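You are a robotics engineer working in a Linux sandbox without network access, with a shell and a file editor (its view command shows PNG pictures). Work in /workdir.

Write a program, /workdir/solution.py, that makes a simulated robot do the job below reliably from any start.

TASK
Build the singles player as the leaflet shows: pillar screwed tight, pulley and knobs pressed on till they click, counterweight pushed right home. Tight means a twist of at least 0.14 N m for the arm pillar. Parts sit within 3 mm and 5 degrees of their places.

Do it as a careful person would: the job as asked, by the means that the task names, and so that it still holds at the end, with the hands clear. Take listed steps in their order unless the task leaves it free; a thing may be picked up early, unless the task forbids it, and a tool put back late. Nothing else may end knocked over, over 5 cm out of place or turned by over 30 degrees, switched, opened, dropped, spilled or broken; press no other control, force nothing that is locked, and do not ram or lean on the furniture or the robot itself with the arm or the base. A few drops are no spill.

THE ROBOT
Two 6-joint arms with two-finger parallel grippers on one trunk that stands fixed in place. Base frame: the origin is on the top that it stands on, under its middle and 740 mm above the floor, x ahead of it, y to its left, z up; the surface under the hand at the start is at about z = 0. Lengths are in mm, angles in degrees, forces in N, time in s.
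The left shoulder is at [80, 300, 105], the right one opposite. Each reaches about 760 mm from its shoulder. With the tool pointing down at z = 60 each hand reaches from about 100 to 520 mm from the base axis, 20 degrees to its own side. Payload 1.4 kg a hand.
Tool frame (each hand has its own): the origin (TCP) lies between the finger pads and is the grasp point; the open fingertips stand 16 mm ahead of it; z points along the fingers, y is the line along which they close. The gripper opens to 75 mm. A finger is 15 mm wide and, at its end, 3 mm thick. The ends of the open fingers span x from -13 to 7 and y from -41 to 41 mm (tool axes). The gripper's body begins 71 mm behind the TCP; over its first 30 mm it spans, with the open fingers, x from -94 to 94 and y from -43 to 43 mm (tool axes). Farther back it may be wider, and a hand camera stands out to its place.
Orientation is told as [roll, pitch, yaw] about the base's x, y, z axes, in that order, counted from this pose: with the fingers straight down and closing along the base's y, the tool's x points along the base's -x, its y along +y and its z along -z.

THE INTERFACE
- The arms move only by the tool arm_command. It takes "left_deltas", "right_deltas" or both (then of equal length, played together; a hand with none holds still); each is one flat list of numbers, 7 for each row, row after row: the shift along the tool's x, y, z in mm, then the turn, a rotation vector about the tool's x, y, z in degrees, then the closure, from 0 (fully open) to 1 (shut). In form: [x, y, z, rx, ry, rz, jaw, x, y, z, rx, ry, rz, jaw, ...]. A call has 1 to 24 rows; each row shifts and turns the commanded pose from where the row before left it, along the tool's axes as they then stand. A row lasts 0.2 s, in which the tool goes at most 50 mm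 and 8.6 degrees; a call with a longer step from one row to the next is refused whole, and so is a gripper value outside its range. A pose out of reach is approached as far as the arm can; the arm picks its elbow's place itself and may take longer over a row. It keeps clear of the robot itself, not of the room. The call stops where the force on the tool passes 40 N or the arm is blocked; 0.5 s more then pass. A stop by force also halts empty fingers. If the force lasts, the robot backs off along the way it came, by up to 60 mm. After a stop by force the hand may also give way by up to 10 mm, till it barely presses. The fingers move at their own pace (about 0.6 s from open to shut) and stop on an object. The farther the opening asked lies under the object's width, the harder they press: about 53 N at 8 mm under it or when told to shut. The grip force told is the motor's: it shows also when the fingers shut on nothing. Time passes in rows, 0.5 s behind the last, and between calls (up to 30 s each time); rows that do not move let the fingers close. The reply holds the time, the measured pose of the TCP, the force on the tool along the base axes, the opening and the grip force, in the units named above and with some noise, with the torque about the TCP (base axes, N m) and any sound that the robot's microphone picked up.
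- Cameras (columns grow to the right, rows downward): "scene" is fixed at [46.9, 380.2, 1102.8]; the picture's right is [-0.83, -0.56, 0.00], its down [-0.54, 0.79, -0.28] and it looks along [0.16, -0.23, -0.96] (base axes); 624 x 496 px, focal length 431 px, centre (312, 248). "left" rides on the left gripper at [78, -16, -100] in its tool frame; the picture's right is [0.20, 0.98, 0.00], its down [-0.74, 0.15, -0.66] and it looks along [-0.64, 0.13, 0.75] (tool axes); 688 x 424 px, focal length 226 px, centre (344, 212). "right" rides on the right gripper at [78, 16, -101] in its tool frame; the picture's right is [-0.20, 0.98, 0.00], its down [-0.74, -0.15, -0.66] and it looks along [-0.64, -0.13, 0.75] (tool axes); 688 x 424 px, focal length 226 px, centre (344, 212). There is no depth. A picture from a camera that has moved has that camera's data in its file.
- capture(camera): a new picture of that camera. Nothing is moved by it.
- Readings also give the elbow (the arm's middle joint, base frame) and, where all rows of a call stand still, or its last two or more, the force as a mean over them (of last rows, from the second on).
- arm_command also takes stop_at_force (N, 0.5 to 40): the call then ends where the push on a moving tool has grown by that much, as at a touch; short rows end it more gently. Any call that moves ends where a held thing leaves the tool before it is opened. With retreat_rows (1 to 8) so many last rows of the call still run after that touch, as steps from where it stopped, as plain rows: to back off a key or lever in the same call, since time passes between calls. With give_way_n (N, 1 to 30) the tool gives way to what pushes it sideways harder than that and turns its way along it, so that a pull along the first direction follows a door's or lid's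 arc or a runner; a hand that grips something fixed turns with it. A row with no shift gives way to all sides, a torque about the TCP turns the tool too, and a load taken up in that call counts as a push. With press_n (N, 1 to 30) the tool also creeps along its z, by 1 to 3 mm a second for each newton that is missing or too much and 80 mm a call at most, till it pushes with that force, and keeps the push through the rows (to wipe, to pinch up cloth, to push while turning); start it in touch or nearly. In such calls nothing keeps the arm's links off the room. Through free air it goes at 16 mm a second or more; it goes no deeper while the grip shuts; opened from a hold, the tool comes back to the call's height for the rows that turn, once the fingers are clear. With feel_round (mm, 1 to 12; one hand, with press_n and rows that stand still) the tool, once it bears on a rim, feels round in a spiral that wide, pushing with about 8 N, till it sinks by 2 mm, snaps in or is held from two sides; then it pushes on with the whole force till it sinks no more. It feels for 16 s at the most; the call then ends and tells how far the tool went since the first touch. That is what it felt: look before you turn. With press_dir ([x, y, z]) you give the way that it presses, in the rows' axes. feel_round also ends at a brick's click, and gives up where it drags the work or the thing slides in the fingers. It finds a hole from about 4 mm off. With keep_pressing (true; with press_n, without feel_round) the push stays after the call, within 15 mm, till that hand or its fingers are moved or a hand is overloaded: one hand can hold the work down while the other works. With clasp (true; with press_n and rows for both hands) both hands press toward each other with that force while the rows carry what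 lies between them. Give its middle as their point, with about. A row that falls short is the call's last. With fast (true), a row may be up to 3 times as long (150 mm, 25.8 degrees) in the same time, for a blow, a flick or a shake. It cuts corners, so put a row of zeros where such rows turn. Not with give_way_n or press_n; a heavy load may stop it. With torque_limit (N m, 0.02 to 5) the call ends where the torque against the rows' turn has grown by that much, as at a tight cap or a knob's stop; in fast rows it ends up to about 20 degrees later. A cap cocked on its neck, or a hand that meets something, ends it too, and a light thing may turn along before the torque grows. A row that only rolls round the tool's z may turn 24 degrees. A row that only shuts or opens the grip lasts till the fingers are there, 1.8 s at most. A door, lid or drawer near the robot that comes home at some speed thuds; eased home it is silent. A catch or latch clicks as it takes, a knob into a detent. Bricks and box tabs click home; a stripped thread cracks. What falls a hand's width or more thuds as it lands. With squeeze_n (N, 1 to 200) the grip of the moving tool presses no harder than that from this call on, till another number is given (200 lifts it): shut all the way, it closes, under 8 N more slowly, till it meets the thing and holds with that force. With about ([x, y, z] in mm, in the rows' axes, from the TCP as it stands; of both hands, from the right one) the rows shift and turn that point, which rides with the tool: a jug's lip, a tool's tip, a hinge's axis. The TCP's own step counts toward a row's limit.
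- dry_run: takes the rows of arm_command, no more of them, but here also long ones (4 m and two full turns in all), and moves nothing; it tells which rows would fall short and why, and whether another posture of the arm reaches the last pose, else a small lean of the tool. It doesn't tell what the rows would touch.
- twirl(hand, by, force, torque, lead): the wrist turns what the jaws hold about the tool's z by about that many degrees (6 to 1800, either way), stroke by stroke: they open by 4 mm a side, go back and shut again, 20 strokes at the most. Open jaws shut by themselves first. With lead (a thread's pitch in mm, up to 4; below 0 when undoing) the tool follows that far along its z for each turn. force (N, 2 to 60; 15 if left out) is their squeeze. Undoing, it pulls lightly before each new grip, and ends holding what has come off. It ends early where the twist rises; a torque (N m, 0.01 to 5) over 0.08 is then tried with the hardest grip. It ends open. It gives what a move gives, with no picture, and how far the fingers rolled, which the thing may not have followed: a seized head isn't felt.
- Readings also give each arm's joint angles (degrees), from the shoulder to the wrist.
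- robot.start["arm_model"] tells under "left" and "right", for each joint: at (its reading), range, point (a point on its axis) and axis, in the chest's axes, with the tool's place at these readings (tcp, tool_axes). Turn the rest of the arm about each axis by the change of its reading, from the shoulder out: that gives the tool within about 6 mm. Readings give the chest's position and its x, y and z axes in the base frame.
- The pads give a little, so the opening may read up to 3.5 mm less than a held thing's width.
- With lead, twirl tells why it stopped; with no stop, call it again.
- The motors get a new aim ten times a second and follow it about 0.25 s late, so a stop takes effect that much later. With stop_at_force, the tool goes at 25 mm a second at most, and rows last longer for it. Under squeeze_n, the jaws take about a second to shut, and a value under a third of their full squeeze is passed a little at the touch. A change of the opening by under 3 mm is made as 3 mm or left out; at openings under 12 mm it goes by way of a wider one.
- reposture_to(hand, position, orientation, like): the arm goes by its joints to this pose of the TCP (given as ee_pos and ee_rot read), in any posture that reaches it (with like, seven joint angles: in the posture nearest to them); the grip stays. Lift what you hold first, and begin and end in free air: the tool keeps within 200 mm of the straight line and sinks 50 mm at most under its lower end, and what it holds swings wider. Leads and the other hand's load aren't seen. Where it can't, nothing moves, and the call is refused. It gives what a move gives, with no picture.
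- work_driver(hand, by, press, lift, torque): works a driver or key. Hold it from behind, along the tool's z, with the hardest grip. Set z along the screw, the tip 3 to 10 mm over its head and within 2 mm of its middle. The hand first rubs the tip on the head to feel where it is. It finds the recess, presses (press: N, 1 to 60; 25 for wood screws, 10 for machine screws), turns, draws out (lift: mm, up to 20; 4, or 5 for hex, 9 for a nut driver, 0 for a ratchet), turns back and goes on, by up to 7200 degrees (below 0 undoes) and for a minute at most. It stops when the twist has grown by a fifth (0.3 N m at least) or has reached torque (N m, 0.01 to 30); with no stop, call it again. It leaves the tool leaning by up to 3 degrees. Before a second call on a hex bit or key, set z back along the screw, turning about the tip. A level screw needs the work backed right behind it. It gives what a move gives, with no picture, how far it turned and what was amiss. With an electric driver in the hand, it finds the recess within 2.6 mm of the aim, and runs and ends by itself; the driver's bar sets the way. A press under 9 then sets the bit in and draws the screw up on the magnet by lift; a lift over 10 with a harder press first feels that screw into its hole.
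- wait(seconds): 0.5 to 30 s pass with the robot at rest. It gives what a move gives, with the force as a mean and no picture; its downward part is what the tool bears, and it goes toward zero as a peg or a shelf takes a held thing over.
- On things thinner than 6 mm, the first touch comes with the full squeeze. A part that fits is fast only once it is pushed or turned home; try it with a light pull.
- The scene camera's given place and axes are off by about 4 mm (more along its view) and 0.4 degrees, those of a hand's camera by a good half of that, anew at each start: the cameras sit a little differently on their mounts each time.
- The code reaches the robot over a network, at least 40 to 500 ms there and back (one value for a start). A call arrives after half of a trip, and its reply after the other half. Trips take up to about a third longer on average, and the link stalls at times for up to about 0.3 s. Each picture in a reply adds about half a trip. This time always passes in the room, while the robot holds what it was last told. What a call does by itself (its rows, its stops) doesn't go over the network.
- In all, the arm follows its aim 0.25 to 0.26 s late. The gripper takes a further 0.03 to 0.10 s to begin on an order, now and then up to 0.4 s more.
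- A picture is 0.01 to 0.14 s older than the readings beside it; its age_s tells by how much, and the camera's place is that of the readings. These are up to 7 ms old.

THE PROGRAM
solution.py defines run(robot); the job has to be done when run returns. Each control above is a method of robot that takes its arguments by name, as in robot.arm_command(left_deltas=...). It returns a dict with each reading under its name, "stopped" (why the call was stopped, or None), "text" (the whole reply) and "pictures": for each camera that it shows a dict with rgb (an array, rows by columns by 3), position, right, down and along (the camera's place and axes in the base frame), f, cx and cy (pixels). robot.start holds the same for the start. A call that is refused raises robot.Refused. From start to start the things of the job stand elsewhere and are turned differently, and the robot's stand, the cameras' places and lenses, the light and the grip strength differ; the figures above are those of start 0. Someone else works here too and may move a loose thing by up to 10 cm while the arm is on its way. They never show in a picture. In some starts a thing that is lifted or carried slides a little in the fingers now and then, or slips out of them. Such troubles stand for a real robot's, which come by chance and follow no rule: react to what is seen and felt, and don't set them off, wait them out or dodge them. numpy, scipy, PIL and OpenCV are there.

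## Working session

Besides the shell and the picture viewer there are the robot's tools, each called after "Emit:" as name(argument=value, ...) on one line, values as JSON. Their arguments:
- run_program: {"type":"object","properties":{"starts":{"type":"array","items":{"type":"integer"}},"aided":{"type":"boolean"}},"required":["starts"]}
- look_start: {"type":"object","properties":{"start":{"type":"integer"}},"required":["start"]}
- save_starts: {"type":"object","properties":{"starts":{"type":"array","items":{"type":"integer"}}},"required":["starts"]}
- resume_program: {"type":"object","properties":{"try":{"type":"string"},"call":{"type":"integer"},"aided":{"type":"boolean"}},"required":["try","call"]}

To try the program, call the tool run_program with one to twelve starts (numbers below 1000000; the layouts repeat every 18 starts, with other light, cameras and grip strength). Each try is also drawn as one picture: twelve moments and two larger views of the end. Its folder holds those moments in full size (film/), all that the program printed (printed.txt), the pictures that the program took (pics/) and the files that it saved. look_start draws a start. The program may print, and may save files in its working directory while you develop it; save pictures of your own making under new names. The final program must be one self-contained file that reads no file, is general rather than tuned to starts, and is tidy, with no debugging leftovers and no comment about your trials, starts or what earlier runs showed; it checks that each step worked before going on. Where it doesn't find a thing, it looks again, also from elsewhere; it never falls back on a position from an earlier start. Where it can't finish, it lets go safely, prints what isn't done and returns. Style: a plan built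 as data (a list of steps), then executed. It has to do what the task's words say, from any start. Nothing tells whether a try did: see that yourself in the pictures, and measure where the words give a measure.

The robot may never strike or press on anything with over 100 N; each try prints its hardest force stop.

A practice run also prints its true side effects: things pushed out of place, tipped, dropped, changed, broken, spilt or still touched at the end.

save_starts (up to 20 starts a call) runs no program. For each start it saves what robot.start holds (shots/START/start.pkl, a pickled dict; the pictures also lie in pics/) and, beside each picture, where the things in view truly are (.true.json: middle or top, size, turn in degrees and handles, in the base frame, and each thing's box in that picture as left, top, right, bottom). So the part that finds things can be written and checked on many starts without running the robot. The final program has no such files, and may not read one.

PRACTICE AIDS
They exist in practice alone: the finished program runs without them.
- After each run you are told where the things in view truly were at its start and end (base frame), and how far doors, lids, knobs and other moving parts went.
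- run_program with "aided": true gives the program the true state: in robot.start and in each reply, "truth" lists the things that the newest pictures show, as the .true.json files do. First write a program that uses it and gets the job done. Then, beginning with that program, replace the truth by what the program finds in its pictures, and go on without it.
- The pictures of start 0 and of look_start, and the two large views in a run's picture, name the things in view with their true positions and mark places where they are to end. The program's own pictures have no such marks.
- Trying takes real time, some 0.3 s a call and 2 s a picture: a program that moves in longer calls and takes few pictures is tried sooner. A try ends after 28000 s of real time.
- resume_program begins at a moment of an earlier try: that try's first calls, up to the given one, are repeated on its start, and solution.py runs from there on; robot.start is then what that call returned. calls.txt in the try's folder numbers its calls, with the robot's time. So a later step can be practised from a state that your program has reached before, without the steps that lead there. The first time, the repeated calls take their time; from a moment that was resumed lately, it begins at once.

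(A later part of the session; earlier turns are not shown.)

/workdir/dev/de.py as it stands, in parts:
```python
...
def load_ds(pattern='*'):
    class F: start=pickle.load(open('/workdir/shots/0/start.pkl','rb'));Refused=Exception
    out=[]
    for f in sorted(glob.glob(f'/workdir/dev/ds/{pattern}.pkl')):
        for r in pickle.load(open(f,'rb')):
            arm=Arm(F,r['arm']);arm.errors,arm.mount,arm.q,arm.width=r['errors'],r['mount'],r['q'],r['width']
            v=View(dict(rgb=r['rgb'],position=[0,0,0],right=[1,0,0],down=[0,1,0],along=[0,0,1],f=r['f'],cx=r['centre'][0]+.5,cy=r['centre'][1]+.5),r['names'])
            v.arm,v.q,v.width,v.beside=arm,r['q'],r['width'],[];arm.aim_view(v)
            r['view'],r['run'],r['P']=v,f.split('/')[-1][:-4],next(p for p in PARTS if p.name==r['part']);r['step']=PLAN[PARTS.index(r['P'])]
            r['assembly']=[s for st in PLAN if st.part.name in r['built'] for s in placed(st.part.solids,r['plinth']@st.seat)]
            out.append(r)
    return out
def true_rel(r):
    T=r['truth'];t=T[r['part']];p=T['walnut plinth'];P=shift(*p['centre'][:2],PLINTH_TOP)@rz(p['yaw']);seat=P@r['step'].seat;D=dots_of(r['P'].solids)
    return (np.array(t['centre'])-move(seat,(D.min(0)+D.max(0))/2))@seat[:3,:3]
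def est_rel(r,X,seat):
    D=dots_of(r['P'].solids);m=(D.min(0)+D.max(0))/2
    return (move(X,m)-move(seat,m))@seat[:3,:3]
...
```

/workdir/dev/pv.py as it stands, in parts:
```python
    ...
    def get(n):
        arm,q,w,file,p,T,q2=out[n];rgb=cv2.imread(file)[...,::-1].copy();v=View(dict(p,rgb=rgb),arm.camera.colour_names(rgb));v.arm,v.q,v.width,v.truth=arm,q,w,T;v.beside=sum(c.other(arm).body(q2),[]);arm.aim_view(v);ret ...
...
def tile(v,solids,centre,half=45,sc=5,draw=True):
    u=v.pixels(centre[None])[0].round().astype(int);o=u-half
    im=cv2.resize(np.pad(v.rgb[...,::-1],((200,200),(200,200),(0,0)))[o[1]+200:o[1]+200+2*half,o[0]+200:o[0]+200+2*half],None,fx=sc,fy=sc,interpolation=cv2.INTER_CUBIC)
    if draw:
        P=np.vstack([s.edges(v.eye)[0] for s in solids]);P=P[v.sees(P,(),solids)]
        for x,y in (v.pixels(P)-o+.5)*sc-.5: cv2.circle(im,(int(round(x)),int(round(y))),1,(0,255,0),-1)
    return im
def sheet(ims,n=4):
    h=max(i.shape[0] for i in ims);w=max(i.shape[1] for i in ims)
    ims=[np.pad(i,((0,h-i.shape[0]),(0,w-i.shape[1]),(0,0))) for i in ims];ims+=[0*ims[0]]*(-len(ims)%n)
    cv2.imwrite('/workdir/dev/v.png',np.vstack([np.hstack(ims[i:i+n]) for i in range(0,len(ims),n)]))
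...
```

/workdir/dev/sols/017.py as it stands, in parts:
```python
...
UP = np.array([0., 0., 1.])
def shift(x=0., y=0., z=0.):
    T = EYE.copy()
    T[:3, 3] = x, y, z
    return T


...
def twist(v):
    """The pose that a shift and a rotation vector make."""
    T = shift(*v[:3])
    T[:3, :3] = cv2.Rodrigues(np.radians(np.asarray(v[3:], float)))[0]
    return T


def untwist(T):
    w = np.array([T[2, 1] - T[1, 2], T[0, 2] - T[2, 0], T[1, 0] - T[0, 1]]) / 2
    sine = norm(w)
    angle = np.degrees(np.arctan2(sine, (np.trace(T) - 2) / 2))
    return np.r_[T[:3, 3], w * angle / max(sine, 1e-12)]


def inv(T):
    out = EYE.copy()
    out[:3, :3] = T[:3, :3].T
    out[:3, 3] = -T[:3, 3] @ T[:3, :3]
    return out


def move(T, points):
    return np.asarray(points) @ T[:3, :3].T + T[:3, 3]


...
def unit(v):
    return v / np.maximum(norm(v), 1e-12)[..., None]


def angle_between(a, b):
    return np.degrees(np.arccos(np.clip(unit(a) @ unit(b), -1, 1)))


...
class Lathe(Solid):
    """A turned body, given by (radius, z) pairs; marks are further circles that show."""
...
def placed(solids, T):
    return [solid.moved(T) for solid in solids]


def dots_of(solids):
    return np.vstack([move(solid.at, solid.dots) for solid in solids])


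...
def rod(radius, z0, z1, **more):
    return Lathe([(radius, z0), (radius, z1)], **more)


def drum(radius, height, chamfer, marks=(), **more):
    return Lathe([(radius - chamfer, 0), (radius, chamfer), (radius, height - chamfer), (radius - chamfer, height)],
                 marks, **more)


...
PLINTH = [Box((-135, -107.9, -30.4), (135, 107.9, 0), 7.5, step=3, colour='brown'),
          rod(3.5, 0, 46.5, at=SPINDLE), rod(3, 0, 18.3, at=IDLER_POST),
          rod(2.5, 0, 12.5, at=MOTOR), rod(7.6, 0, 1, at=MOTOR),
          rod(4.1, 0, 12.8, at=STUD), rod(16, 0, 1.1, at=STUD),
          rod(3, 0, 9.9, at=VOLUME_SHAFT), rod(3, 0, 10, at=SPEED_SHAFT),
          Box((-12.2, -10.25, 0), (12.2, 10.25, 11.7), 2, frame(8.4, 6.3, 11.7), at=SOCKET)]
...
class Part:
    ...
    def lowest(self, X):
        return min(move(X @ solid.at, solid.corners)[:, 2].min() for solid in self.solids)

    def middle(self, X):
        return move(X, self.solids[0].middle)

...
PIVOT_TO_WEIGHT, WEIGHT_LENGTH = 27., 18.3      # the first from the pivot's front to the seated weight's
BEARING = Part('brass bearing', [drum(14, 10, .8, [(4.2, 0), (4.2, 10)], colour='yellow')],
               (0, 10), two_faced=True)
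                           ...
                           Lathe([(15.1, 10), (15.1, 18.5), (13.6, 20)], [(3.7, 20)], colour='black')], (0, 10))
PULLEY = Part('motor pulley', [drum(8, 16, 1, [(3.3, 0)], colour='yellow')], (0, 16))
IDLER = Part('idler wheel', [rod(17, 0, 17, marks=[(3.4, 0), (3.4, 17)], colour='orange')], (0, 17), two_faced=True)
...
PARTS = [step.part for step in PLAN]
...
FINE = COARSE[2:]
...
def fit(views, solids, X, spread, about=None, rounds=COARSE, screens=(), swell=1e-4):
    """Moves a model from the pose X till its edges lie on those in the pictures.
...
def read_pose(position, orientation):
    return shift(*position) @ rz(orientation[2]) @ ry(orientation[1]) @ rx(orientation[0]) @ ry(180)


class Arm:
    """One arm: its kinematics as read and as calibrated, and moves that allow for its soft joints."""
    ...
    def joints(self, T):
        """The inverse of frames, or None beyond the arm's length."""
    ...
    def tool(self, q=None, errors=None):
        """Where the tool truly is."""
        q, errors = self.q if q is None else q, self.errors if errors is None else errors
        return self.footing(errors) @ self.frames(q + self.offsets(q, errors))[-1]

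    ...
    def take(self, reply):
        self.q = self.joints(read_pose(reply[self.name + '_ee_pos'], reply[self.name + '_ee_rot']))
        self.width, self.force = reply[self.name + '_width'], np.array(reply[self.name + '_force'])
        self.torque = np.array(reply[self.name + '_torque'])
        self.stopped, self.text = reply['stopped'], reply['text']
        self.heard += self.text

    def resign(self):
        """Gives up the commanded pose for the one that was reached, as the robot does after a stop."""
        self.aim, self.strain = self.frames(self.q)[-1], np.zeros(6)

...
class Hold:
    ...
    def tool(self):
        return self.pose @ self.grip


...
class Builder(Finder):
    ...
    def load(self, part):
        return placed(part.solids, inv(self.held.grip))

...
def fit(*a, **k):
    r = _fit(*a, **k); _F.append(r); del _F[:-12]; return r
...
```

View /workdir/dev/v.png

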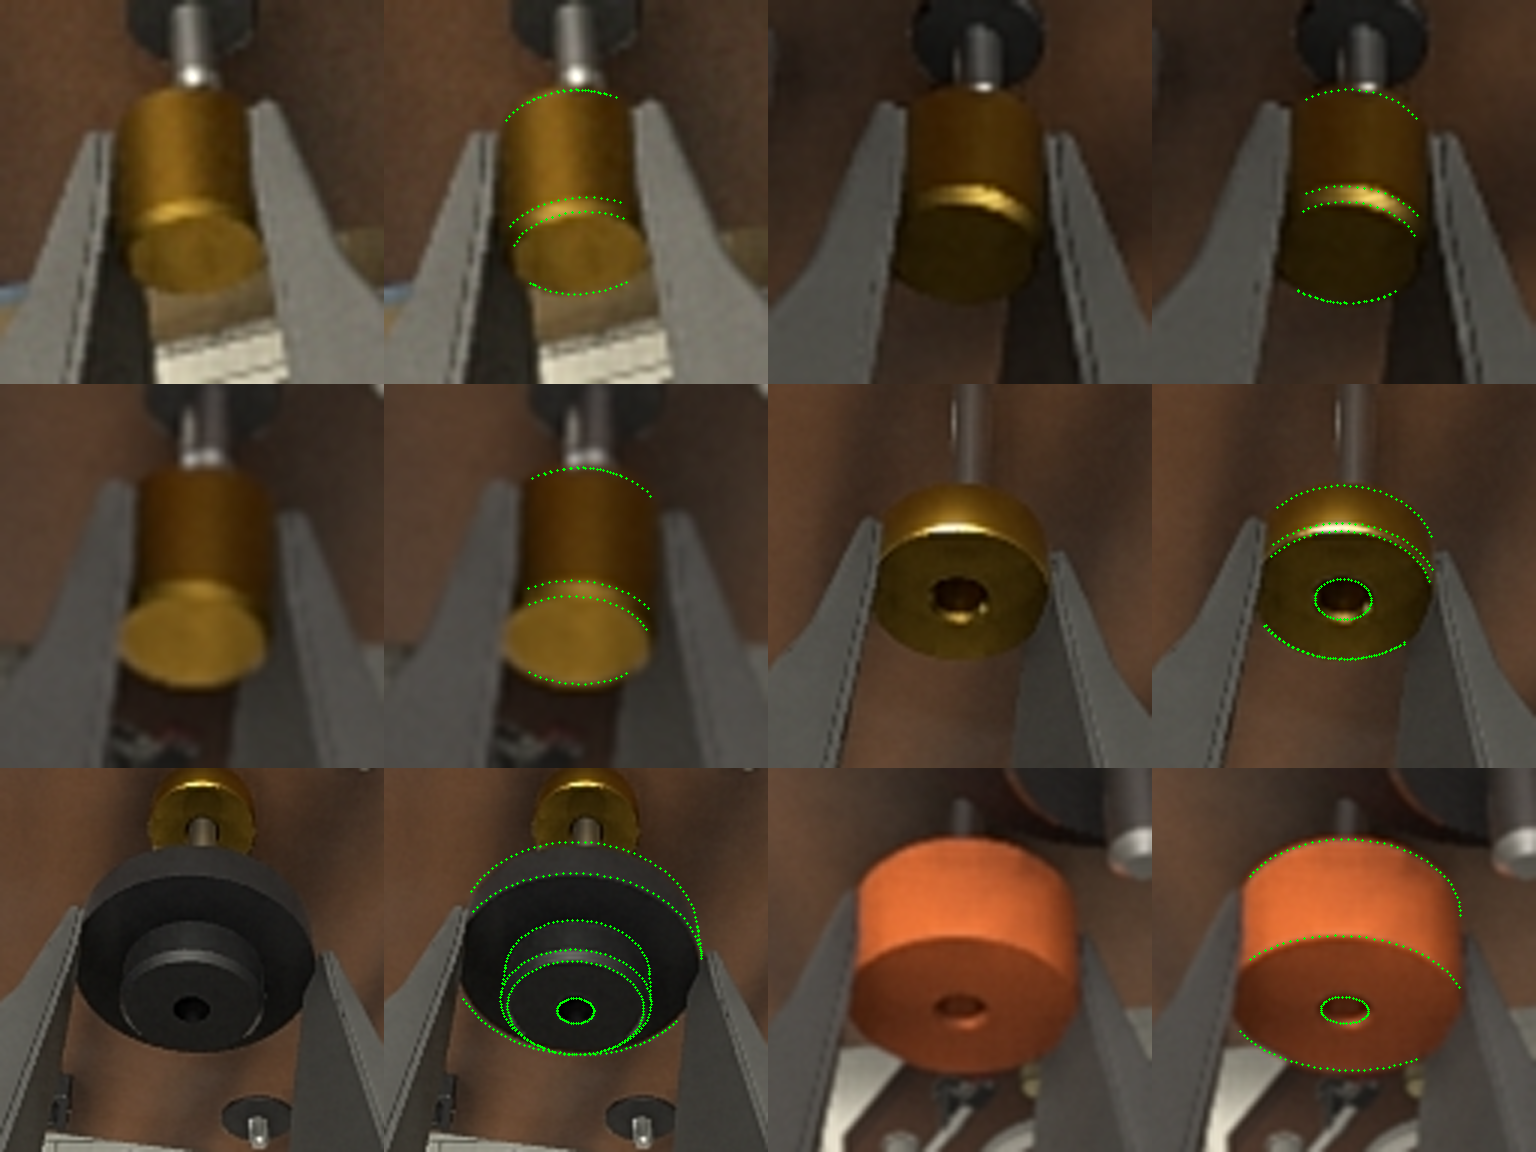

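```bash
cd /workdir && cat > dev/de3.py <<'EOF'
from de import *
D=load_ds('017_start'+sys.argv[1]);d=_pk=pickle.load(open(f'/workdir/runs/017_start{sys.argv[1]}/data.pkl','rb'))
a,b=int(sys.argv[2]),int(sys.argv[3]);r=None
for i in range(a,b):
    n,k,rep,_=d['log'][i-1]
    r=next((x for x in D if x['n']==i and x['kind']=='both'),r)
    if r is None or 't' not in rep: continue
    arm=r['view'].arm;arm.take(rep);X=arm.tool()@inv(r['tool'])@r['est'];T=r['tool'];fx=unit(T[:3,0]*(1,1,0));fy=np.cross(UP,fx)
    e=r['seat'][:3,:3]@est_rel(r,X,r['seat'])
    print(i,n[:7],len(k.get(arm.name+'_deltas',[]))//7,'FEEL'*('feel_round' in k),np.array([e@fx,e@fy,e[2]-r['step'].travel]).round(1),'f',np.array([arm.force@fx,arm.force@fy,arm.force[2]]).round(0),'tilt',angle_between(X[:3,2],r['seat'][:3,2]).round(1))
EOF
python3 dev/de3.py 32 195 242; python3 dev/de3.py 32 353 400
```

```text
196 arm_com 4  [0.3 0.  4.2] f [0. 1. 2.] tilt 0.1
198 arm_com 2  [-1.1 -0.3  4.2] f [ 2.  1. -1.] tilt 0.4
199 arm_com 1  [-0.5 -0.3  3.4] f [ 3.  0. -1.] tilt 0.3
200 arm_com 3  [0.6 0.7 1.9] f [-0. -0.  4.] tilt 0.1
201 arm_com 4  [ 0.5 -0.   1.4] f [-4. -0. 12.] tilt 0.5
202 arm_com 2  [0.6 0.4 2. ] f [ 5. -1.  1.] tilt 0.5
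203 arm_com 3 FEEL [-0.1 -1.   1.4] f [-0.  0. 12.] tilt 1.8
204 repostu 0  [ 0.1 -0.3  2.4] f [ 0. -0.  1.] tilt 1.9
205 arm_com 3  [0.3 0.7 2.1] f [ 5. -1.  1.] tilt 0.7
206 arm_com 4  [0.6 1.  1.7] f [-5. -0. 12.] tilt 0.8
207 arm_com 2  [0.5 0.9 2.1] f [ 1. -1.  3.] tilt 0.9
208 arm_com 3  [1.6 0.8 7.1] f [ 3. -1. -2.] tilt 0.6
210 arm_com 2  [0.1 0.6 6.1] f [ 3. -1.  0.] tilt 0.2
212 arm_com 2  [ 0.7 -0.5  0.7] f [ 3. -1.  0.] tilt 0.2
213 arm_com 1  [ 1.2 -0.3  1.2] f [ 1. -0. -2.] tilt 0.2
214 arm_com 1  [ 0.4 -0.   4.3] f [ 7. -2. -2.] tilt 0.1
215 arm_com 3  [-0.4 -0.1  1.5] f [-5.  0.  6.] tilt 0.4
216 arm_com 4  [-0.4 -0.3  1. ] f [-2. -0. 10.] tilt 0.4
217 arm_com 2  [-0.5 -0.2  1.4] f [-0. -0.  5.] tilt 0.5
218 arm_com 3 FEEL [-1.1 -1.1  1. ] f [ 0.  0. 12.] tilt 1.8
219 repostu 0  [-0.9 -1.4  2. ] f [-0.  0. -0.] tilt 1.9
220 arm_com 3  [-1.2 -0.5  1.6] f [ 5. -0.  2.] tilt 0.8
221 arm_com 4  [-1.  -0.1  1.1] f [-0. -0. 10.] tilt 0.6
222 arm_com 2  [-1.   0.1  1.7] f [ 3. -1.  2.] tilt 0.7
223 arm_com 3  [-0.8  0.2  6.6] f [ 2. -0. -2.] tilt 0.7
225 arm_com 2  [-0.6  0.5  5.2] f [ 5.  0. -2.] tilt 0.1
227 arm_com 2  [-0.8  0.9  5.1] f [ 3. -2. -0.] tilt 0.2
228 arm_com 1  [-0.5  1.   3. ] f [ 3. -0. -1.] tilt 0.2
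229 arm_com 1  [0.4 1.  3.1] f [ 8. -1. -3.] tilt 0.3
230 arm_com 1  [-0.4  1.1  4.6] f [ 0. -1.  0.] tilt 0.3
231 arm_com 3  [-1.2  1.2  1.8] f [-5.  0.  4.] tilt 0.5
232 arm_com 4  [-1.1  1.5  1.1] f [-4.  0. 10.] tilt 0.5
233 arm_com 2  [-1.2  1.6  1.4] f [ 0. -1.  4.] tilt 0.5
234 arm_com 3 FEEL [-2.1 -0.8  0.8] f [-0. -0. 14.] tilt 1.3
235 repostu 0  [-1.6 -0.1  1.9] f [-1.  1.  1.] tilt 1.5
236 arm_com 3  [-1.7  0.9  1.5] f [ 5. -1.  1.] tilt 0.7
237 arm_com 4  [-1.4  1.1  1.1] f [-3. -0. 10.] tilt 0.6
238 arm_com 2  [-1.5  1.   1.5] f [-2.  1.  4.] tilt 0.7
239 arm_com 3  [-1.1  1.3  6.8] f [ 0.  0. -2.] tilt 0.6
241 arm_com 2  [-0.9 -1.4  6.1] f [ 6. -0. -1.] tilt 0.1
354 arm_com 3  [ 1.5 -0.6  6.4] f [ 0. -0. -0.] tilt 0.1
356 arm_com 2  [-2.7 -0.5  5.5] f [-2. -0.  3.] tilt 0.8
357 arm_com 1  [-0.4  1.2  2. ] f [ 3.  0. -1.] tilt 0.2
358 arm_com 1  [0.9 0.2 2.3] f [ 3.  0. -2.] tilt 0.5
359 arm_com 1  [0.4 0.  3.7] f [-0. -0. -2.] tilt 0.4
360 arm_com 3  [-2.7 -0.9  1.9] f [-4. -1.  1.] tilt 0.6
361 arm_com 4  [-2.7 -0.6  0.7] f [-1. -0.  9.] tilt 0.4
362 arm_com 2  [-2.9 -0.7  1.2] f [5. 1. 0.] tilt 0.4
363 arm_com 3 FEEL [-3.3 -1.9  0.8] f [ 1.  0. 11.] tilt 4.2
364 repostu 0  [-3.7 -1.2  1.5] f [-2.  0.  0.] tilt 4.5
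365 arm_com 3  [-4.1 -0.2  1.4] f [ 5.  0. -0.] tilt 0.7
366 arm_com 4  [-4.   0.1  0.6] f [ 2. -1.  9.] tilt 0.5
367 arm_com 2  [-4.3  0.   1.1] f [ 4.  0. -0.] tilt 0.5
368 arm_com 3  [-5.3 -0.2  9.6] f [ 0. -1. -2.] tilt 0.6
370 arm_com 2  [-2.2  0.3  7.3] f [-5. -2.  1.] tilt 0.5
372 arm_com 2  [-2.3 -0.7  5.9] f [-4. -1.  1.] tilt 0.6
373 arm_com 1  [ 0.1 -0.4  2.5] f [-0. -1.  1.] tilt 0.2
374 arm_com 1  [ 0.1 -0.8  2.7] f [-1. -0. -0.] tilt 0.2
375 arm_com 1  [0.9 0.2 2.7] f [ 3.  1. -2.] tilt 0.2
376 arm_com 1  [-0.1 -0.3  3. ] f [-1. -1. -0.] tilt 0.2
377 arm_com 1  [-0.7 -0.8  3.5] f [ 3.  1. -3.] tilt 0.3
378 arm_com 3  [-2.7 -1.9  0.6] f [-1.  0.  3.] tilt 0.6
379 arm_com 4  [-3.1 -1.1  0.3] f [-5. -1. 10.] tilt 0.8
380 arm_com 2  [-2.9 -2.1  0.7] f [-4.  0.  5.] tilt 0.9
381 arm_com 3 FEEL [-3.7 -2.2  0.5] f [ 2.  1. 10.] tilt 3.3
382 repostu 0  [-3.7 -1.4  1.1] f [ 1.  0. -1.] tilt 3.5
383 arm_com 3  [-3.8 -1.2  0.6] f [ 5.  1. -0.] tilt 0.5
384 arm_com 4  [-3.7 -1.   0.1] f [-3. -1. 11.] tilt 0.5
385 arm_com 2  [-4.  -0.7  0.6] f [ 5. -0. -0.] tilt 0.4
386 arm_com 3  [-6.4 -0.3 11.3] f [-0.  0. -1.] tilt 0.9
388 arm_com 3  [-2.7  0.3  6.6] f [-5.  0.  1.] tilt 0.5
390 arm_com 2  [-2.1  1.3  4.6] f [-4. -1.  0.] tilt 0.2
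391 arm_com 1  [-1.6  1.6  4.3] f [ 1.  2. -1.] tilt 0.1
392 arm_com 1  [-1.3  1.4  3.6] f [-3. -1.  2.] tilt 0.0
393 arm_com 3  [-2.   1.4  0.2] f [ 1. -0.  1.] tilt 0.3
394 arm_com 4  [-1.2  0.1 -0.2] f [-1.  0.  7.] tilt 0.5
395 arm_com 2  [-1.2  0.1 -0. ] f [-0.  0.  1.] tilt 0.5
396 arm_com 3 FEEL [ -0.    0.9 -17.8] f [-0. -0.  1.] tilt 2.2
397 repostu 0  [  0.    1.1 -17.7] f [ 0.  0. -0.] tilt 2.2
398 arm_com 3  [ -0.7   1.3 -17.7] f [-4. -1.  2.] tilt 0.4
399 arm_com 3  [ -0.5   1.9 -18.4] f [ 3. -0.  7.] tilt 0.1
```

```bash
cd /workdir && cat > dev/jl.py <<'EOF'
from pv import *
import pickle
class F: start=pickle.load(open('/workdir/shots/0/start.pkl','rb'));Refused=Exception
def trace(run):
    d=_pk_load2(run);out=[]
    arms={n:Arm(F,n) for n in ('left','right')}
    for a in arms.values(): a.take(dict(d['start'],stopped=None,text=''));a.resign()
    for i,(n,k,r,_) in enumerate(d['log']):
        if 't' not in r or n=='dry_run': continue
        for name,a in arms.items():
            q0=a.q;c0=a.joints(a.aim)
            a.take(r)
            if a.q is None: return out
            rows=k.get(name+'_deltas');cs=[c0]
            if n=='arm_command' and rows:
                for row in np.reshape(rows,(-1,7)): a.aim=a.aim@twist(row[:6]);cs.append(a.joints(a.aim))
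                if r['stopped']: a.resign()
                if all(c is not None for c in cs): out.append(dict(i=i+1,arm=name,q0=q0,q=a.q,cs=np.array(cs),f=a.force,opt={x for x in k if 'deltas' not in x},stopped=r['stopped']))
            if n=='reposture_to' and k['hand']==name: a.aim=read_pose(k['position'],k['orientation'])
    return out
def _pk_load2(run): return pickle.load(open(f'/workdir/runs/{run}/data.pkl','rb'))
if __name__=='__main__':
    for e in trace(sys.argv[1]):
        if int(sys.argv[2])<=e['i']<int(sys.argv[3]): print(e['i'],len(e['cs'])-1,'dq',(e['q']-e['q0']).round(2),'dc',(e['cs'][-1]-e['cs'][0]).round(2),'lead',(e['cs'][-1]-e['q']).round(2))
EOF
python3 dev/jl.py 017_start32 346 396 | sed 's/  */ /g'
```

```text
346 1 dq [-0.12 -0.01 0.02 -0.01 -0. -0.02] dc [ 0. 0.21 -0.04 -0.26 0.33 0. ] lead [ 0.09 1.12 0.49 -1.73 -0.19 0.13]
347 1 dq [ 0.1 0. -0. 0. 0. 0. ] dc [-0.01 0.21 0. -0.27 -0.33 -0. ] lead [-0.02 1.33 0.5 -2.01 -0.51 0.13]
348 1 dq [ 0.03 0.01 0.01 -0.02 0.01 0.03] dc [ 0. 0.21 0. -0.27 0.32 -0. ] lead [-0.05 1.53 0.49 -2.26 -0.2 0.1 ]
349 1 dq [ 0.09 -0.01 -0. -0.09 0.03 0.08] dc [0. 0. 0. 0. 0. 0.] lead [-0.14 1.54 0.49 -2.17 -0.23 0.02]
350 5 dq [-0.04 -1.03 -7.4 8.62 -0.13 -0.04] dc [ 0. -3.85 -7.94 10.91 0. -0. ] lead [-0.09 -1.28 -0.05 0.12 -0.09 0.05]
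352 16 dq [-58.64 -7.89 6.61 1.93 -4.23 -17.5 ] dc [-59.09 -7.12 5.97 2.49 -4.78 -18.29] lead [-0.54 -0.51 -0.69 0.69 -0.65 -0.74]
354 3 dq [-0.06 -0.87 2.11 -3.41 0.2 0.04] dc [ 0.11 -0.94 2.7 -4.52 0.99 0.22] lead [-0.38 -0.58 -0.1 -0.42 0.14 -0.55]
356 2 dq [ 0.1 0.05 0.14 -1. -0.05 0.03] dc [ 0.62 1.43 0.28 -0.38 0. 0.92] lead [0.15 0.81 0.04 0.2 0.19 0.33]
357 1 dq [0.21 0.47 0.02 0.5 0.11 0.06] dc [-0.13 0.18 -0.19 0.57 -0.14 -0.25] lead [-0.19 0.52 -0.17 0.27 -0.06 0.02]
358 1 dq [-0.03 -0.12 0.08 0.18 0.32 -0.03] dc [ 0. -1.35 0. -0.17 0.55 -0. ] lead [-0.17 -0.72 -0.25 -0.08 0.16 0.06]
359 1 dq [-0.03 -0.1 -0.16 0.07 -0.04 -0.02] dc [ 0. -0.26 -0. 0. -0.12 -0. ] lead [-0.14 -0.88 -0.09 -0.14 0.09 0.07]
360 3 dq [-0.2 0.03 0.47 -1.27 -0.29 0.23] dc [-0.43 0.04 1.4 -1.6 -0.88 0.26] lead [-0.37 -0.86 0.84 -0.48 -0.5 0.11]
361 4 dq [ 0.02 0.23 -0.09 0.09 -0.11 -0.19] dc [-0. 2.86 0.56 -0.62 -0.06 -0.83] lead [-0.39 1.77 1.48 -1.19 -0.45 -0.53]
362 2 dq [-0.06 0.06 -0.19 0.17 -0.14 -0.16] dc [ 0. -1.16 -1.4 0.78 0.03 0.01] lead [-0.33 0.55 0.28 -0.57 -0.29 -0.36]
363 3 dq [-0.56 -3.44 5.51 -5.84 -1.04 -0.25] dc [0. 0. 0. 0. 0. 0.] lead [ 0.23 3.99 -5.23 5.26 0.75 -0.11]
365 3 dq [ 0.65 3.5 -5.47 5.59 1.24 0.34] dc [ 0.71 4.55 -6.01 5.61 1.41 0.58] lead [ 0.06 1.16 -0.58 0.09 0.41 0.23]
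366 4 dq [ 0.13 0.15 -0.04 0.04 0.29 0.22] dc [ 0.15 1.25 2.17 -0.92 -0. 0.21] lead [ 0.09 2.26 1.62 -0.86 0.12 0.22]
367 2 dq [ 0.05 0.05 -0.18 0.12 0.09 -0.05] dc [ 0. -1.65 -1.54 0.46 0.04 -0.01] lead [ 0.04 0.56 0.26 -0.53 0.07 0.26]
368 3 dq [-0.01 -0.04 -1.87 1.82 -0.02 -0.01] dc [-0. -1.47 -2.48 2.29 0. 0. ] lead [ 0.05 -0.87 -0.34 -0.05 0.09 0.27]
370 2 dq [-0.04 -0.75 1.48 -0.82 -0.61 0.06] dc [ 0. -0.74 2.13 -0.95 -0.77 0.1 ] lead [ 0.09 -0.85 0.31 -0.18 -0.07 0.31]
372 2 dq [ 0.08 -0.03 0.37 -0.4 0.34 -0.21] dc [-0. -0.01 0.66 -0.55 0.35 -0.87] lead [ 0.01 -0.84 0.59 -0.33 -0.06 -0.35]
373 1 dq [-0.07 0.03 0.66 -0.17 -0.08 0.1 ] dc [-0. 0.37 0.43 0.09 -0. 0.68] lead [ 0.08 -0.49 0.36 -0.07 0.02 0.23]
374 1 dq [-0.06 0. -0.05 0.04 0.01 0.04] dc [-0.07 -0.29 -0.42 0. 0. 0.18] lead [ 0.07 -0.78 -0.02 -0.11 0.01 0.37]
375 1 dq [ 0.09 -0.12 0.17 0.05 -0.04 0.18] dc [-0.06 -0.18 -0.05 0. 0. 0.36] lead [-0.08 -0.85 -0.23 -0.16 0.04 0.55]
376 1 dq [-0.03 -0.06 0.06 -0.31 0.04 -0.02] dc [ 0. -0.17 0. -0.34 0. -0.47] lead [-0.04 -0.96 -0.29 -0.19 0.01 0.1 ]
377 1 dq [-0.05 0.05 -0.17 0.03 -0.03 -0.05] dc [ 0. -0.14 0. 0. 0. -0.02] lead [ 0.01 -1.15 -0.12 -0.23 0.04 0.13]
378 3 dq [-0.14 0.21 0.41 -0.98 -0.18 -0.41] dc [-0.5 2.04 0.91 -0.89 -0.69 -0.8 ] lead [-0.35 0.68 0.38 -0.14 -0.47 -0.27]
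379 4 dq [-0.14 0.05 -0.01 -0.05 -0.57 0.15] dc [ 0. 1.11 0.91 -1.05 -0.06 0.68] lead [-0.21 1.74 1.31 -1.14 0.03 0.27]
380 2 dq [-0.2 -0.1 0.06 -0.04 -0.12 0.01] dc [-0. -1.15 -1.14 0.73 0.02 -0. ] lead [-0.01 0.69 0.11 -0.36 0.16 0.26]
381 3 dq [-0.31 -2.02 3.25 -3.55 -0.73 0.1 ] dc [0. 0. 0. 0. 0. 0.] lead [ 0.3 2.71 -3.14 3.19 0.89 0.16]
383 3 dq [ 0.7 2.59 -3.95 4.05 1.5 -0.13] dc [ 0.84 3.45 -4.24 3.9 1.6 -0.56] lead [ 0.13 1.05 -0.44 -0.03 0.33 -0.44]
384 4 dq [ 0.06 -0.04 0.18 -0.15 0.09 -0.04] dc [ 0.07 1.12 2.27 -1.06 -0. 0.81] lead [ 0.15 2.21 1.66 -0.95 0.24 0.4 ]
385 2 dq [ 0.06 0.14 -0.32 0.27 0.03 0.06] dc [-0. -1.62 -1.49 0.54 -0.02 -0.12] lead [ 0.08 0.45 0.49 -0.68 0.19 0.23]
386 3 dq [ 0.16 -0.2 -2.07 1.75 0.1 -0.01] dc [ 0. -1.39 -2.71 2.54 0. 0. ] lead [-0.07 -0.74 -0.15 0.12 0.09 0.24]
388 3 dq [-0.31 -0.4 1.59 -0.89 -0.53 0.07] dc [-0.46 -0.52 1.94 -0.98 -0.82 0. ] lead [-0.23 -0.86 0.2 0.03 -0.2 0.17]
390 2 dq [ 0.11 0.07 0.39 -0.21 0.38 -0.29] dc [ 0.44 0.04 0.6 -0.58 0.8 -0.75] lead [ 0.1 -0.89 0.41 -0.34 0.23 -0.28]
391 1 dq [ 0.01 0.01 0.05 0.05 -0.05 0.1 ] dc [-0.09 0.42 0.19 0.1 -0.18 0. ] lead [ 0.01 -0.47 0.54 -0.28 0.1 -0.38]
392 1 dq [-0.03 0.05 0.08 -0.03 0.01 -0.03] dc [0. 0.01 0.1 0.05 0.18 0.06] lead [ 0.04 -0.52 0.57 -0.21 0.27 -0.28]
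393 3 dq [ 0.08 -0.02 0.82 -1.06 0.23 0.29] dc [-0. 1.18 0.63 -1.33 0.01 0.74] lead [-0.04 0.69 0.38 -0.48 0.05 0.17]
394 4 dq [-0.28 -0.35 0.63 -0.52 -0.25 -0.35] dc [-0.45 0.64 1.43 -1.34 -0.69 -0.74] lead [-0.21 1.68 1.18 -1.3 -0.4 -0.21]
395 2 dq [-0.04 0.01 -0.06 0.06 -0.08 0.06] dc [ 0. -1.1 -0.99 0.9 0.01 -0. ] lead [-0.17 0.58 0.24 -0.47 -0.3 -0.27]
```

```bash
cd /workdir && cat > dev/de4.py <<'EOF'
from de import *
D=load_ds()
def rep(name,label,solids):
    E=[];S=[];Z=[];C=[]
    for i,r in enumerate(D):
        if r['part']!=name: continue
        v=r['view']
        if r['kind']=='both' and 'seat' in r:
            end=[x for x in D[i:] if x['run']==r['run'] and x['part']==r['part'] and x['kind']=='check']
            ref=true_rel(end[-1])*(1,1,0) if end else 0
            f=fit([v],solids,r['est'],(6,2,6,.1,.1,.1),r['tool'],screens=placed(PLINTH,r['plinth'])+r['assembly'],rounds=FINE)
            e=r['seat'][:3,:3]@(est_rel(r,f.pose,r['seat'])-(true_rel(r)-ref));T=r['tool'];fx=unit(T[:3,0]*(1,1,0))
            E.append((e@fx,e[2]));S.append(f.support)
        if r['kind']=='study' and 'est' in r and abs(r['est'][2,2])>.99:
            f=fit([v],solids,r['est'],(9,9,9,.05,.05,.1),rounds=FINE);z=r['P'].lowest(f.pose);Z.append((z-8*(z>4),f.support))
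        if r['kind']=='check' and 'seat' in r:
            X=r['seat']@shift(z=true_rel(r)[2]);f=fit([v],solids,X,(.8,.8,4,1,1,3),X,rounds=FINE,screens=placed(PLINTH[:1]+placed(r['assembly'],inv(r['plinth'])),r['seat']@inv(r['step'].seat)));C.append((*untwist(inv(X)@f.pose)[:3],f.support))
    print(name[-7:],label,'held',np.mean(E,0),np.std(E,0),round(np.mean(S),2),'| study z',np.array(Z)[:,0].round(1),np.array(Z)[:,1].mean().round(2),'| check',np.mean(C,0))
if __name__=='__main__':
  for p in PARTS[:7]: rep(p.name,'now',p.solids)
  for c in (.6,1,1.4): rep('motor pulley',f'top {c}',[Lathe([(8,0),(8,16-c),(8-c,16)],[(3.3,0)])])
  for c in (.6,1,1.4): rep('brass bearing',f'top {c}',[Lathe([(14,0),(14,10-c),(14-c,10)],[(4.2,0),(4.2,10)])])
EOF
python3 dev/de4.py
```

```text
bearing now held [1.32 1.49] [0.63 0.68] 0.75 | study z [0.4 1.  1.2 1.4 0.7] 0.78 | check [ 0.29 -0.01  1.14  0.71]
ter hub now held [-0.11  0.35] [0.65 0.52] 0.68 | study z [ 0.9  1.  -0.6] 0.69 | check [-0.01  0.09  0.22  0.56]
 pulley now held [3.82 3.43] [0.79 0.56] 0.75 | study z [ 0.9  2.8  0.2 -0.   0.7] 0.8 | check [ 0.19 -0.37  0.7   0.76]
r wheel now held [ 0.65 -0.05] [0.52 0.82] 0.77 | study z [-1.2  2.3] 0.82 | check [-0.26  0.2  -1.08  0.84]
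platter now held [-0.01  0.01] [0.32 0.07] 0.7 | study z [ 0.3 -0.8] 0.76 | check [-0.01 -0.23 -0.38  0.77]
adapter now held [0.58 0.87] [0.3 0.4] 0.79 | study z [ 1.1 -2.9] 0.83 | check [0.08 0.11 1.56 0.8 ]
 pillar now held [1.01 0.12] [0.3  0.92] 0.74 | study z [-0.8  3.3] 0.74 | check [ 1.27 -0.09  3.69  0.75]
 pulley top 0.6 held [-0.11  0.28] [0.79 0.66] 0.73 | study z [-2.5 -0.7 -3.3 -3.3 -3.1] 0.79 | check [-0.26  0.1  -0.6   0.79]
 pulley top 1 held [0.77 1.1 ] [0.7  0.56] 0.75 | study z [-0.9  1.1 -1.5 -1.6 -0.9] 0.8 | check [-0.08 -0.1   0.24  0.77]
 pulley top 1.4 held [1.54 1.9 ] [0.59 0.51] 0.71 | study z [ 0.5  2.8  0.1 -0.2  0.7] 0.79 | check [ 0.11 -0.27  1.04  0.75]
bearing top 0.6 held [-0.   -0.16] [0.71 0.68] 0.76 | study z [-1.  -0.5 -0.7 -0.2 -1.6] 0.79 | check [0.15 0.12 0.44 0.72]
bearing top 1 held [1.06 1.42] [0.66 0.61] 0.75 | study z [0.5 1.4 1.8 1.5 0.9] 0.76 | check [0.22 0.03 1.22 0.69]
bearing top 1.4 held [1.78 2.62] [0.59 0.57] 0.71 | study z [1.6 2.8 3.8 2.4 2.7] 0.72 | check [ 0.24 -0.01  1.74  0.62]
```

```bash
cd /workdir && cat > dev/de5.py <<'EOF'
from de import *
D=load_ds()
ims=[]
for name,idx in (('arm pillar',(2,3,-1)),('singles adapter',(0,)),('brass bearing',(0,)),('idler wheel',(0,))):
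  R=[r for r in D if r['part']==name and r['kind']=='check' and 'seat' in r]
  for i in idx:
    r=R[i];X=r['seat']@shift(z=true_rel(r)[2]);print(r['run'],r['n'],true_rel(r))
    so=placed(r['P'].solids,X);m=move(X,(0,0,dots_of(r['P'].solids)[:,2].max()/2));h=48
    ims+=[tile(r['view'],so,m,h,384//(2*h),False),tile(r['view'],so+placed(PLINTH[1:],r['seat']@inv(r['step'].seat)),m,h,384//(2*h))]
sheet(ims,4)
EOF
python3 dev/de5.py
```

```text
017_start31 444 [-0.55 -0.2   0.  ]
017_start31 446 [-0.55 -0.2   0.  ]
017_start32 683 [-0.4 -0.3  0. ]
017_start31 293 [-0.51 -0.38  0.  ]
017_start27 129 [ 0.1 -0.1  0. ]
017_start31 239 [-1.22 -0.71  0.5 ]
```

View /workdir/dev/v.png

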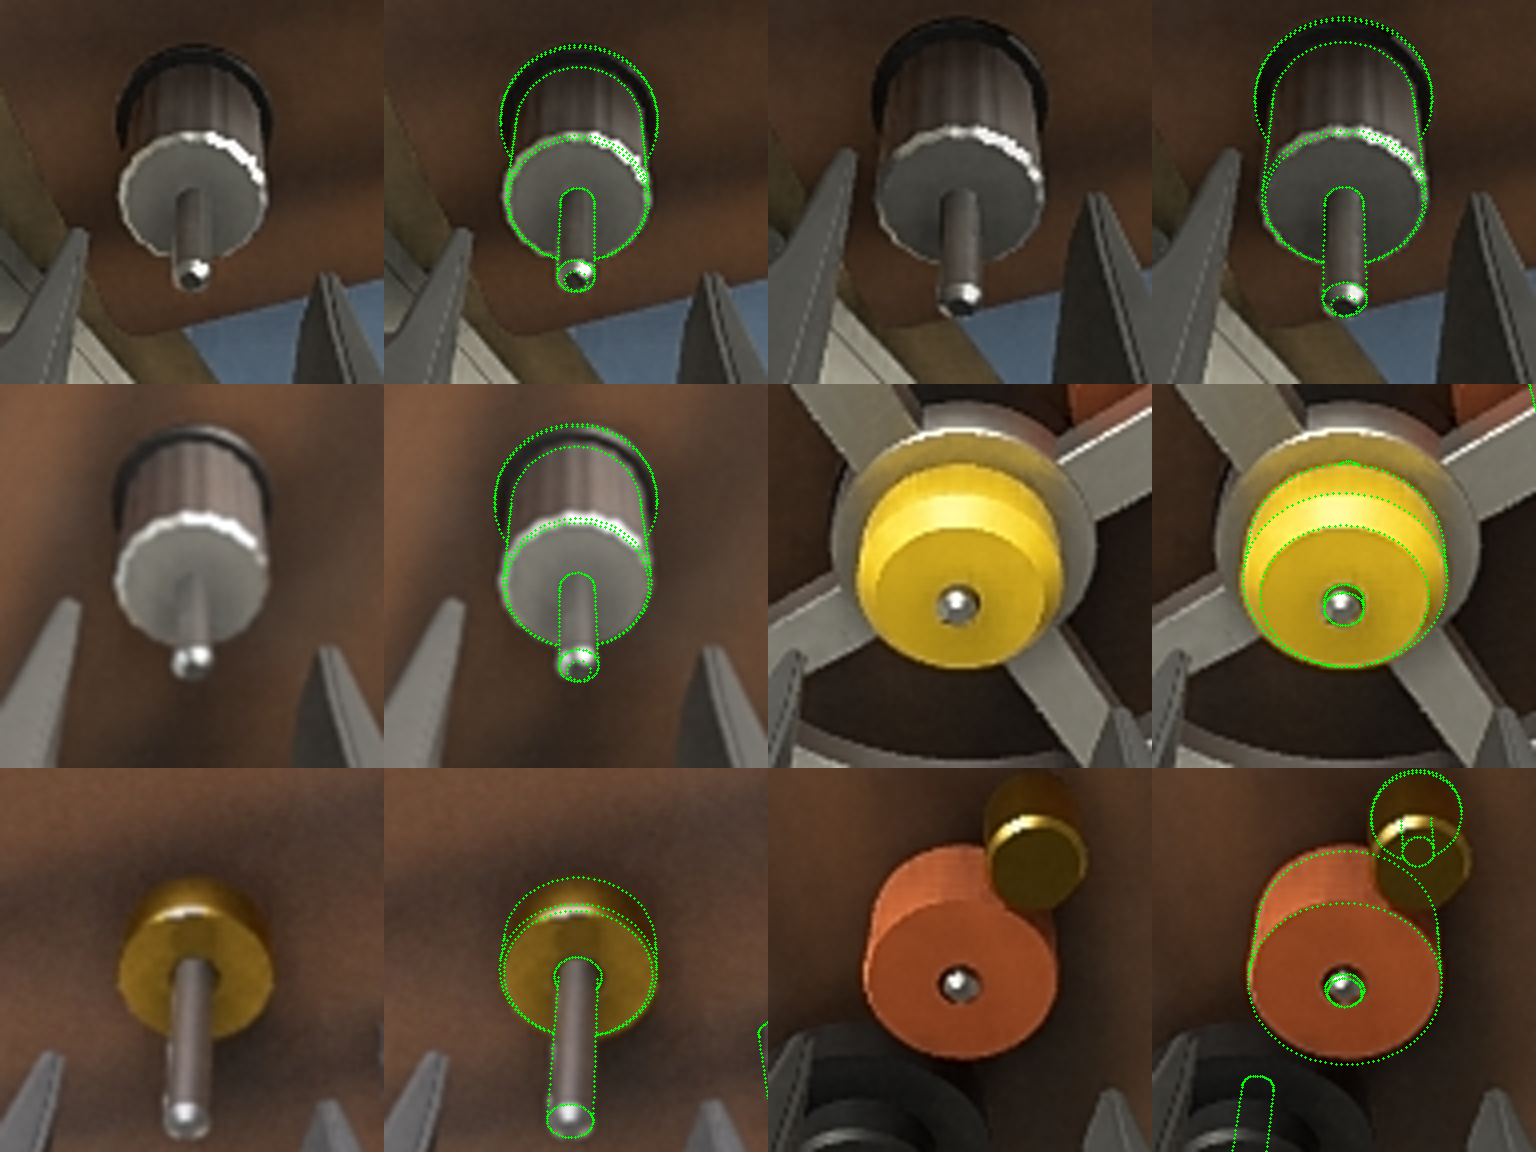

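```bash
cd /workdir && cat > dev/dims.py <<'EOF'
from de import *
from scipy.optimize import minimize
D=load_ds()
MODELS={
'brass bearing':(lambda r,c,b,c0:[Lathe([(r-c0,0),(r,c0),(r,10-c),(r-c,10)],[(b,0),(b,10)])],[14,.6,4.2,.5]),
'platter hub':(lambda r,r2,c,b,h:[rod(r,0,h,marks=[(4,0)]),Lathe([(r2,h),(r2,20-c),(r2-c,20)],[(b,20)])],[26,15.1,1.5,3.7,10]),
'motor pulley':(lambda r,c,cz,h:[Lathe([(r,0),(r,h-cz),(r-c,h)],[(3.3,0)])],[8,.9,.9,16]),
'idler wheel':(lambda r,b,h:[rod(r,0,h,marks=[(b,0),(b,h)])],[17,3.4,17]),
'singles adapter':(lambda r,h1,r2,h,b:[Lathe([(r,0),(r,h1),(r2,h)],[(b,h),(3.7,0)])],[18.5,9.7,15,14,3.5]),
'arm pillar':(lambda r,z0,h,c,top,rt:[Lathe([(r,z0),(r,h-c),(r-c,h)],[(4.5,z0)]),Lathe([(3,h),(3,top-3+rt),(rt,top)])],[13,0,30,.8,54,1.8]),
}
def samples(name):
    out=[]
    for r in D:
        if r['part']!=name or 'seat' not in r or r['kind'] not in('both','check'): continue
        rel=true_rel(r);P=r['seat']@inv(r['step'].seat);scr=placed(PLINTH[:1]+placed(r['assembly'],inv(r['plinth'])),P)
        if r['kind']=='check': X=r['seat']@shift(z=rel[2]-.5*(name=='idler wheel'));sp=(.5,.5,.15,.5,.5,1)
        else:
            X=r['est'];ray=unit(r['P'].middle(X)-r['view'].eye);X=shift(*ray*(rel[2]-.5*(name=='idler wheel')-est_rel(r,X,r['seat'])[2])/(ray@r['seat'][:3,2]))@X;sp=(2,2,.4,.7,.7,1)
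        out.append((r['view'],X,sp,scr))
    return out[::1+len(out)//16]
for name in sys.argv[1:]:
    name=next(n for n in MODELS if name in n);make,x0=MODELS[name];S=samples(name)
    def cost(x):
        so=make(*x);return -np.mean([fit([v],so,X,sp,shift(*X[:3,3]),(1,.7,.5),scr).support for v,X,sp,scr in S])
    x=np.array(x0,float);best=c0=cost(x)
    for step in (.4,.2,.2,.1):
        for k in range(len(x)):
            for s in (step,-step):
                while True:
                    y=x.copy();y[k]+=s
                    try: c=cost(y)
                    except Exception: break
                    if c<best-3e-4: x,best=y,c
                    else: break
    print(name,len(S),x0,'->',x.round(2),round(-c0,3),round(-best,3),flush=True)
EOF
export OMP_NUM_THREADS=1 OPENBLAS_NUM_THREADS=1; time (python3 dev/dims.py bearing hub idler > /tmp/a 2>&1 & python3 dev/dims.py pulley adapter pillar > /tmp/b 2>&1; wait; cat /tmp/a /tmp/b)
```

```text
/workdir/dev/solh.py:211: RuntimeWarning: invalid value encountered in scalar divide
  cosine = (r0 + (r1 - r0) * (eye[2] - z0) / (z1 - z0)) / max(norm(eye[:2]), 1e-6)
brass bearing 10 [14, 0.6, 4.2, 0.5] -> [13.8 -0.   3.8  0.2] 0.708 0.736
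platter hub 11 [26, 15.1, 1.5, 3.7, 10] -> [26.  15.1  1.5  3.7 10. ] 0.64 0.64
idler wheel 10 [17, 3.4, 17] -> [16.6  3.8 18. ] 0.741 0.778
motor pulley 11 [8, 0.9, 0.9, 16] -> [ 8.   0.7  1.3 16. ] 0.748 0.76
singles adapter 6 [18.5, 9.7, 15, 14, 3.5] -> [18.5  9.9 15.1 14.6  3.7] 0.769 0.78
arm pillar 15 [13, 0, 30, 0.8, 54, 1.8] -> [13.2 -0.1 30.   1.  53.9  1.8] 0.731 0.744
real	0m16.103s
user	0m27.667s
sys	0m2.041s
```

```bash
cd /workdir && python3 - <<'EOF'
import pickle,collections
d=pickle.load(open('runs/017_start32/data.pkl','rb'))
T={}
for l in d['log']:
    for t in l[2].get('truth') or []: T[t['name']]=t
for t in T.values(): print(t)
EOF
grep -h "grasp" runs/01[67]*/log.txt -B1 | grep -E "study|grasp" | awk '/study/{p=$4} /grasp/{print p,$8}' | sort | uniq -c | head -40
```

```text
{'name': 'walnut plinth', 'centre': [373.0, 258.0, 51.0], 'size': [270.0, 216.0, 86.0], 'yaw': -169.0, 'tilt': 0, 'foot_top_z': [8.0, 94.0]}
{'name': 'brass bearing', 'centre': [412.0, 259.0, 51.0], 'size': [28.0, 27.0, 10.0], 'yaw': 82.0, 'tilt': 0, 'foot_top_z': [46.0, 56.0]}
{'name': 'platter hub', 'centre': [412.0, 260.0, 66.0], 'size': [52.0, 52.0, 20.0], 'yaw': -13.0, 'tilt': 0, 'foot_top_z': [56.0, 76.0]}
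{'name': 'idler wheel', 'centre': [448.0, 235.0, 55.0], 'size': [34.0, 32.0, 17.0], 'yaw': -164.0, 'tilt': 0, 'foot_top_z': [46.0, 63.0]}
{'name': 'spoked platter', 'centre': [412.0, 261.0, 71.0], 'size': [172.0, 172.0, 10.0], 'yaw': 10.0, 'tilt': 0, 'foot_top_z': [66.0, 76.0]}
{'name': 'singles adapter', 'centre': [412.0, 260.0, 83.0], 'size': [37.0, 35.0, 14.0], 'yaw': -46.0, 'tilt': 0, 'foot_top_z': [76.0, 90.0]}
{'name': 'arm rest', 'centre': [450.0, -85.0, 32.0], 'size': [16.0, 12.0, 48.0], 'yaw': -90.0, 'tilt': 0, 'foot_top_z': [8.0, 57.0]}
{'name': 'tone arm', 'centre': [358.0, 60.0, 19.0], 'size': [33.0, 198.0, 22.0], 'yaw': -90.0, 'tilt': 0, 'foot_top_z': [8.0, 30.0]}
{'name': 'motor pulley', 'centre': [469.0, 220.0, 56.0], 'size': [16.0, 16.0, 16.0], 'yaw': -173.0, 'tilt': 0, 'foot_top_z': [48.0, 64.0]}
{'name': 'arm pillar', 'centre': [286.0, 182.0, 75.0], 'size': [26.0, 26.0, 54.0], 'yaw': -130.0, 'tilt': 0, 'foot_top_z': [48.0, 102.0]}
{'name': 'speed knob', 'centre': [387.0, -100.0, 17.0], 'size': [20.0, 20.0, 18.0], 'yaw': 12.0, 'tilt': 0, 'foot_top_z': [8.0, 26.0]}
{'name': 'volume knob', 'centre': [310.0, -116.0, 17.0], 'size': [28.0, 28.0, 18.0], 'yaw': 83.0, 'tilt': 0, 'foot_top_z': [8.0, 26.0]}
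{'name': 'blue work mat', 'centre': [356.0, 260.0, 7.0], 'size': [820.0, 310.0, 14.0], 'yaw': -90.0, 'tilt': 0, 'foot_top_z': [0.0, 14.0]}
{'name': 'singles player leaflet', 'centre': [635.0, 260.0, 133.0], 'size': [420.0, 193.0, 265.0], 'yaw': -90.0, 'tilt': 0, 'foot_top_z': [0.0, 265.0]}
{'name': 'counterweight', 'centre': [355.0, -15.0, 23.0], 'size': [24.0, 24.0, 18.0], 'yaw': -90.0, 'tilt': 90, 'foot_top_z': [11.0, 36.0]}
      1 adapter -1.4
      1 adapter -2.1
      2 bearing -1.3
      1 bearing -1.9
      1 bearing -2.0
      2 bearing -2.1
      1 bearing -2.2
      1 hub -1.0
      1 hub -1.6
      1 hub -1.8
      3 pillar -0.6
      1 platter -0.4
      1 platter -0.6
      1 pulley -0.9
      2 pulley -1.2
      1 pulley -1.6
      1 rest -0.6
      1 wheel -1.6
      1 wheel -2.4
```

```bash
cd /workdir && cat > dev/de6.py <<'EOF'
from de4 import *
for r,c,b in ((13.8,.3,3.8),(13.9,.4,3.9),(14,.4,3.9)): rep('brass bearing',(r,c,b),[drum(r,10,c,[(b,0),(b,10)])])
rep('brass bearing','rod',[rod(13.8,0,10,marks=[(3.8,0),(3.8,10)])])
for c,cz in ((.7,1.3),(.8,1),(.9,1.1)): rep('motor pulley',(c,cz),[Lathe([(8,0),(8,16-cz),(8-c,16)],[(3.3,0)])])
for r,h in ((16.6,17.4),(16.8,17.4),(16.6,17.8)): rep('idler wheel',(r,h),[rod(r,0,h,marks=[(3.8,0),(3.8,h)])])
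rep('singles adapter','',[Lathe([(18.5,0),(18.5,9.9),(15.1,14.4)],[(3.7,14.4),(3.7,0)])])
for r in (13,13.2): rep('arm pillar',r,[Lathe([(r,0),(r,29),(r-1,30)],[(4.5,0)]),Lathe([(3,30),(3,52.7),(1.8,54)])])
EOF
python3 dev/de6.py
```

```text
bearing (13.8, 0.3, 3.8) held [0.77 0.37] [0.58 0.49] 0.76 | study z [-0.3  0.1  0.1  0.6 -1.3] 0.8 | check [0.22 0.03 0.67 0.73]
bearing (13.9, 0.4, 3.9) held [0.55 0.18] [0.6  0.58] 0.76 | study z [-0.8 -0.4 -0.4  0.1 -1.6] 0.8 | check [0.16 0.05 0.43 0.73]
bearing (14, 0.4, 3.9) held [ 0.04 -0.52] [0.61 0.63] 0.76 | study z [-1.7 -1.5 -1.6 -0.9 -2.5] 0.8 | check [ 0.08  0.11 -0.15  0.73]
bearing rod held [-0.27 -1.18] [0.73 0.52] 0.78 | study z [-2.4 -1.5 -1.2 -1.1 -3.2] 0.81 | check [ 0.13  0.05 -0.2   0.73]
 pulley (0.7, 1.3) held [0.15 0.66] [0.8 0.6] 0.76 | study z [-1.7  0.3 -2.7 -2.9 -2.4] 0.8 | check [-0.23  0.03 -0.26  0.78]
 pulley (0.8, 1) held [0.41 0.8 ] [0.74 0.61] 0.75 | study z [-1.5  0.4 -2.2 -2.5 -1.7] 0.8 | check [-0.17 -0.01 -0.12  0.78]
 pulley (0.9, 1.1) held [0.6  0.99] [0.76 0.62] 0.76 | study z [-1.1  0.9 -1.7 -2.1 -1.2] 0.8 | check [-0.12 -0.07  0.13  0.77]
r wheel (16.6, 17.4) held [2.1  0.91] [0.49 0.53] 0.78 | study z [1.  4.3] 0.81 | check [-0.25  0.26  0.04  0.8 ]
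r wheel (16.8, 17.4) held [1.25 0.26] [0.47 0.6 ] 0.78 | study z [-0.4  3. ] 0.81 | check [-0.31  0.24 -0.69  0.82]
r wheel (16.6, 17.8) held [1.46 0.06] [0.42 0.52] 0.78 | study z [0.3 3.5] 0.81 | check [-0.27  0.25 -0.33  0.81]
adapter  held [-0.15 -0.15] [0.4 0.4] 0.79 | study z [ 0.4 -3.7] 0.83 | check [0.06 0.11 0.99 0.8 ]
 pillar 13 held [-0.07  0.71] [0.23 0.59] 0.74 | study z [3.1 1.6] 0.73 | check [ 0.44 -0.09  1.41  0.77]
 pillar 13.2 held [-0.17 -0.24] [0.62 0.33] 0.74 | study z [0.6 0.4] 0.74 | check [0.11 0.01 0.   0.77]
```

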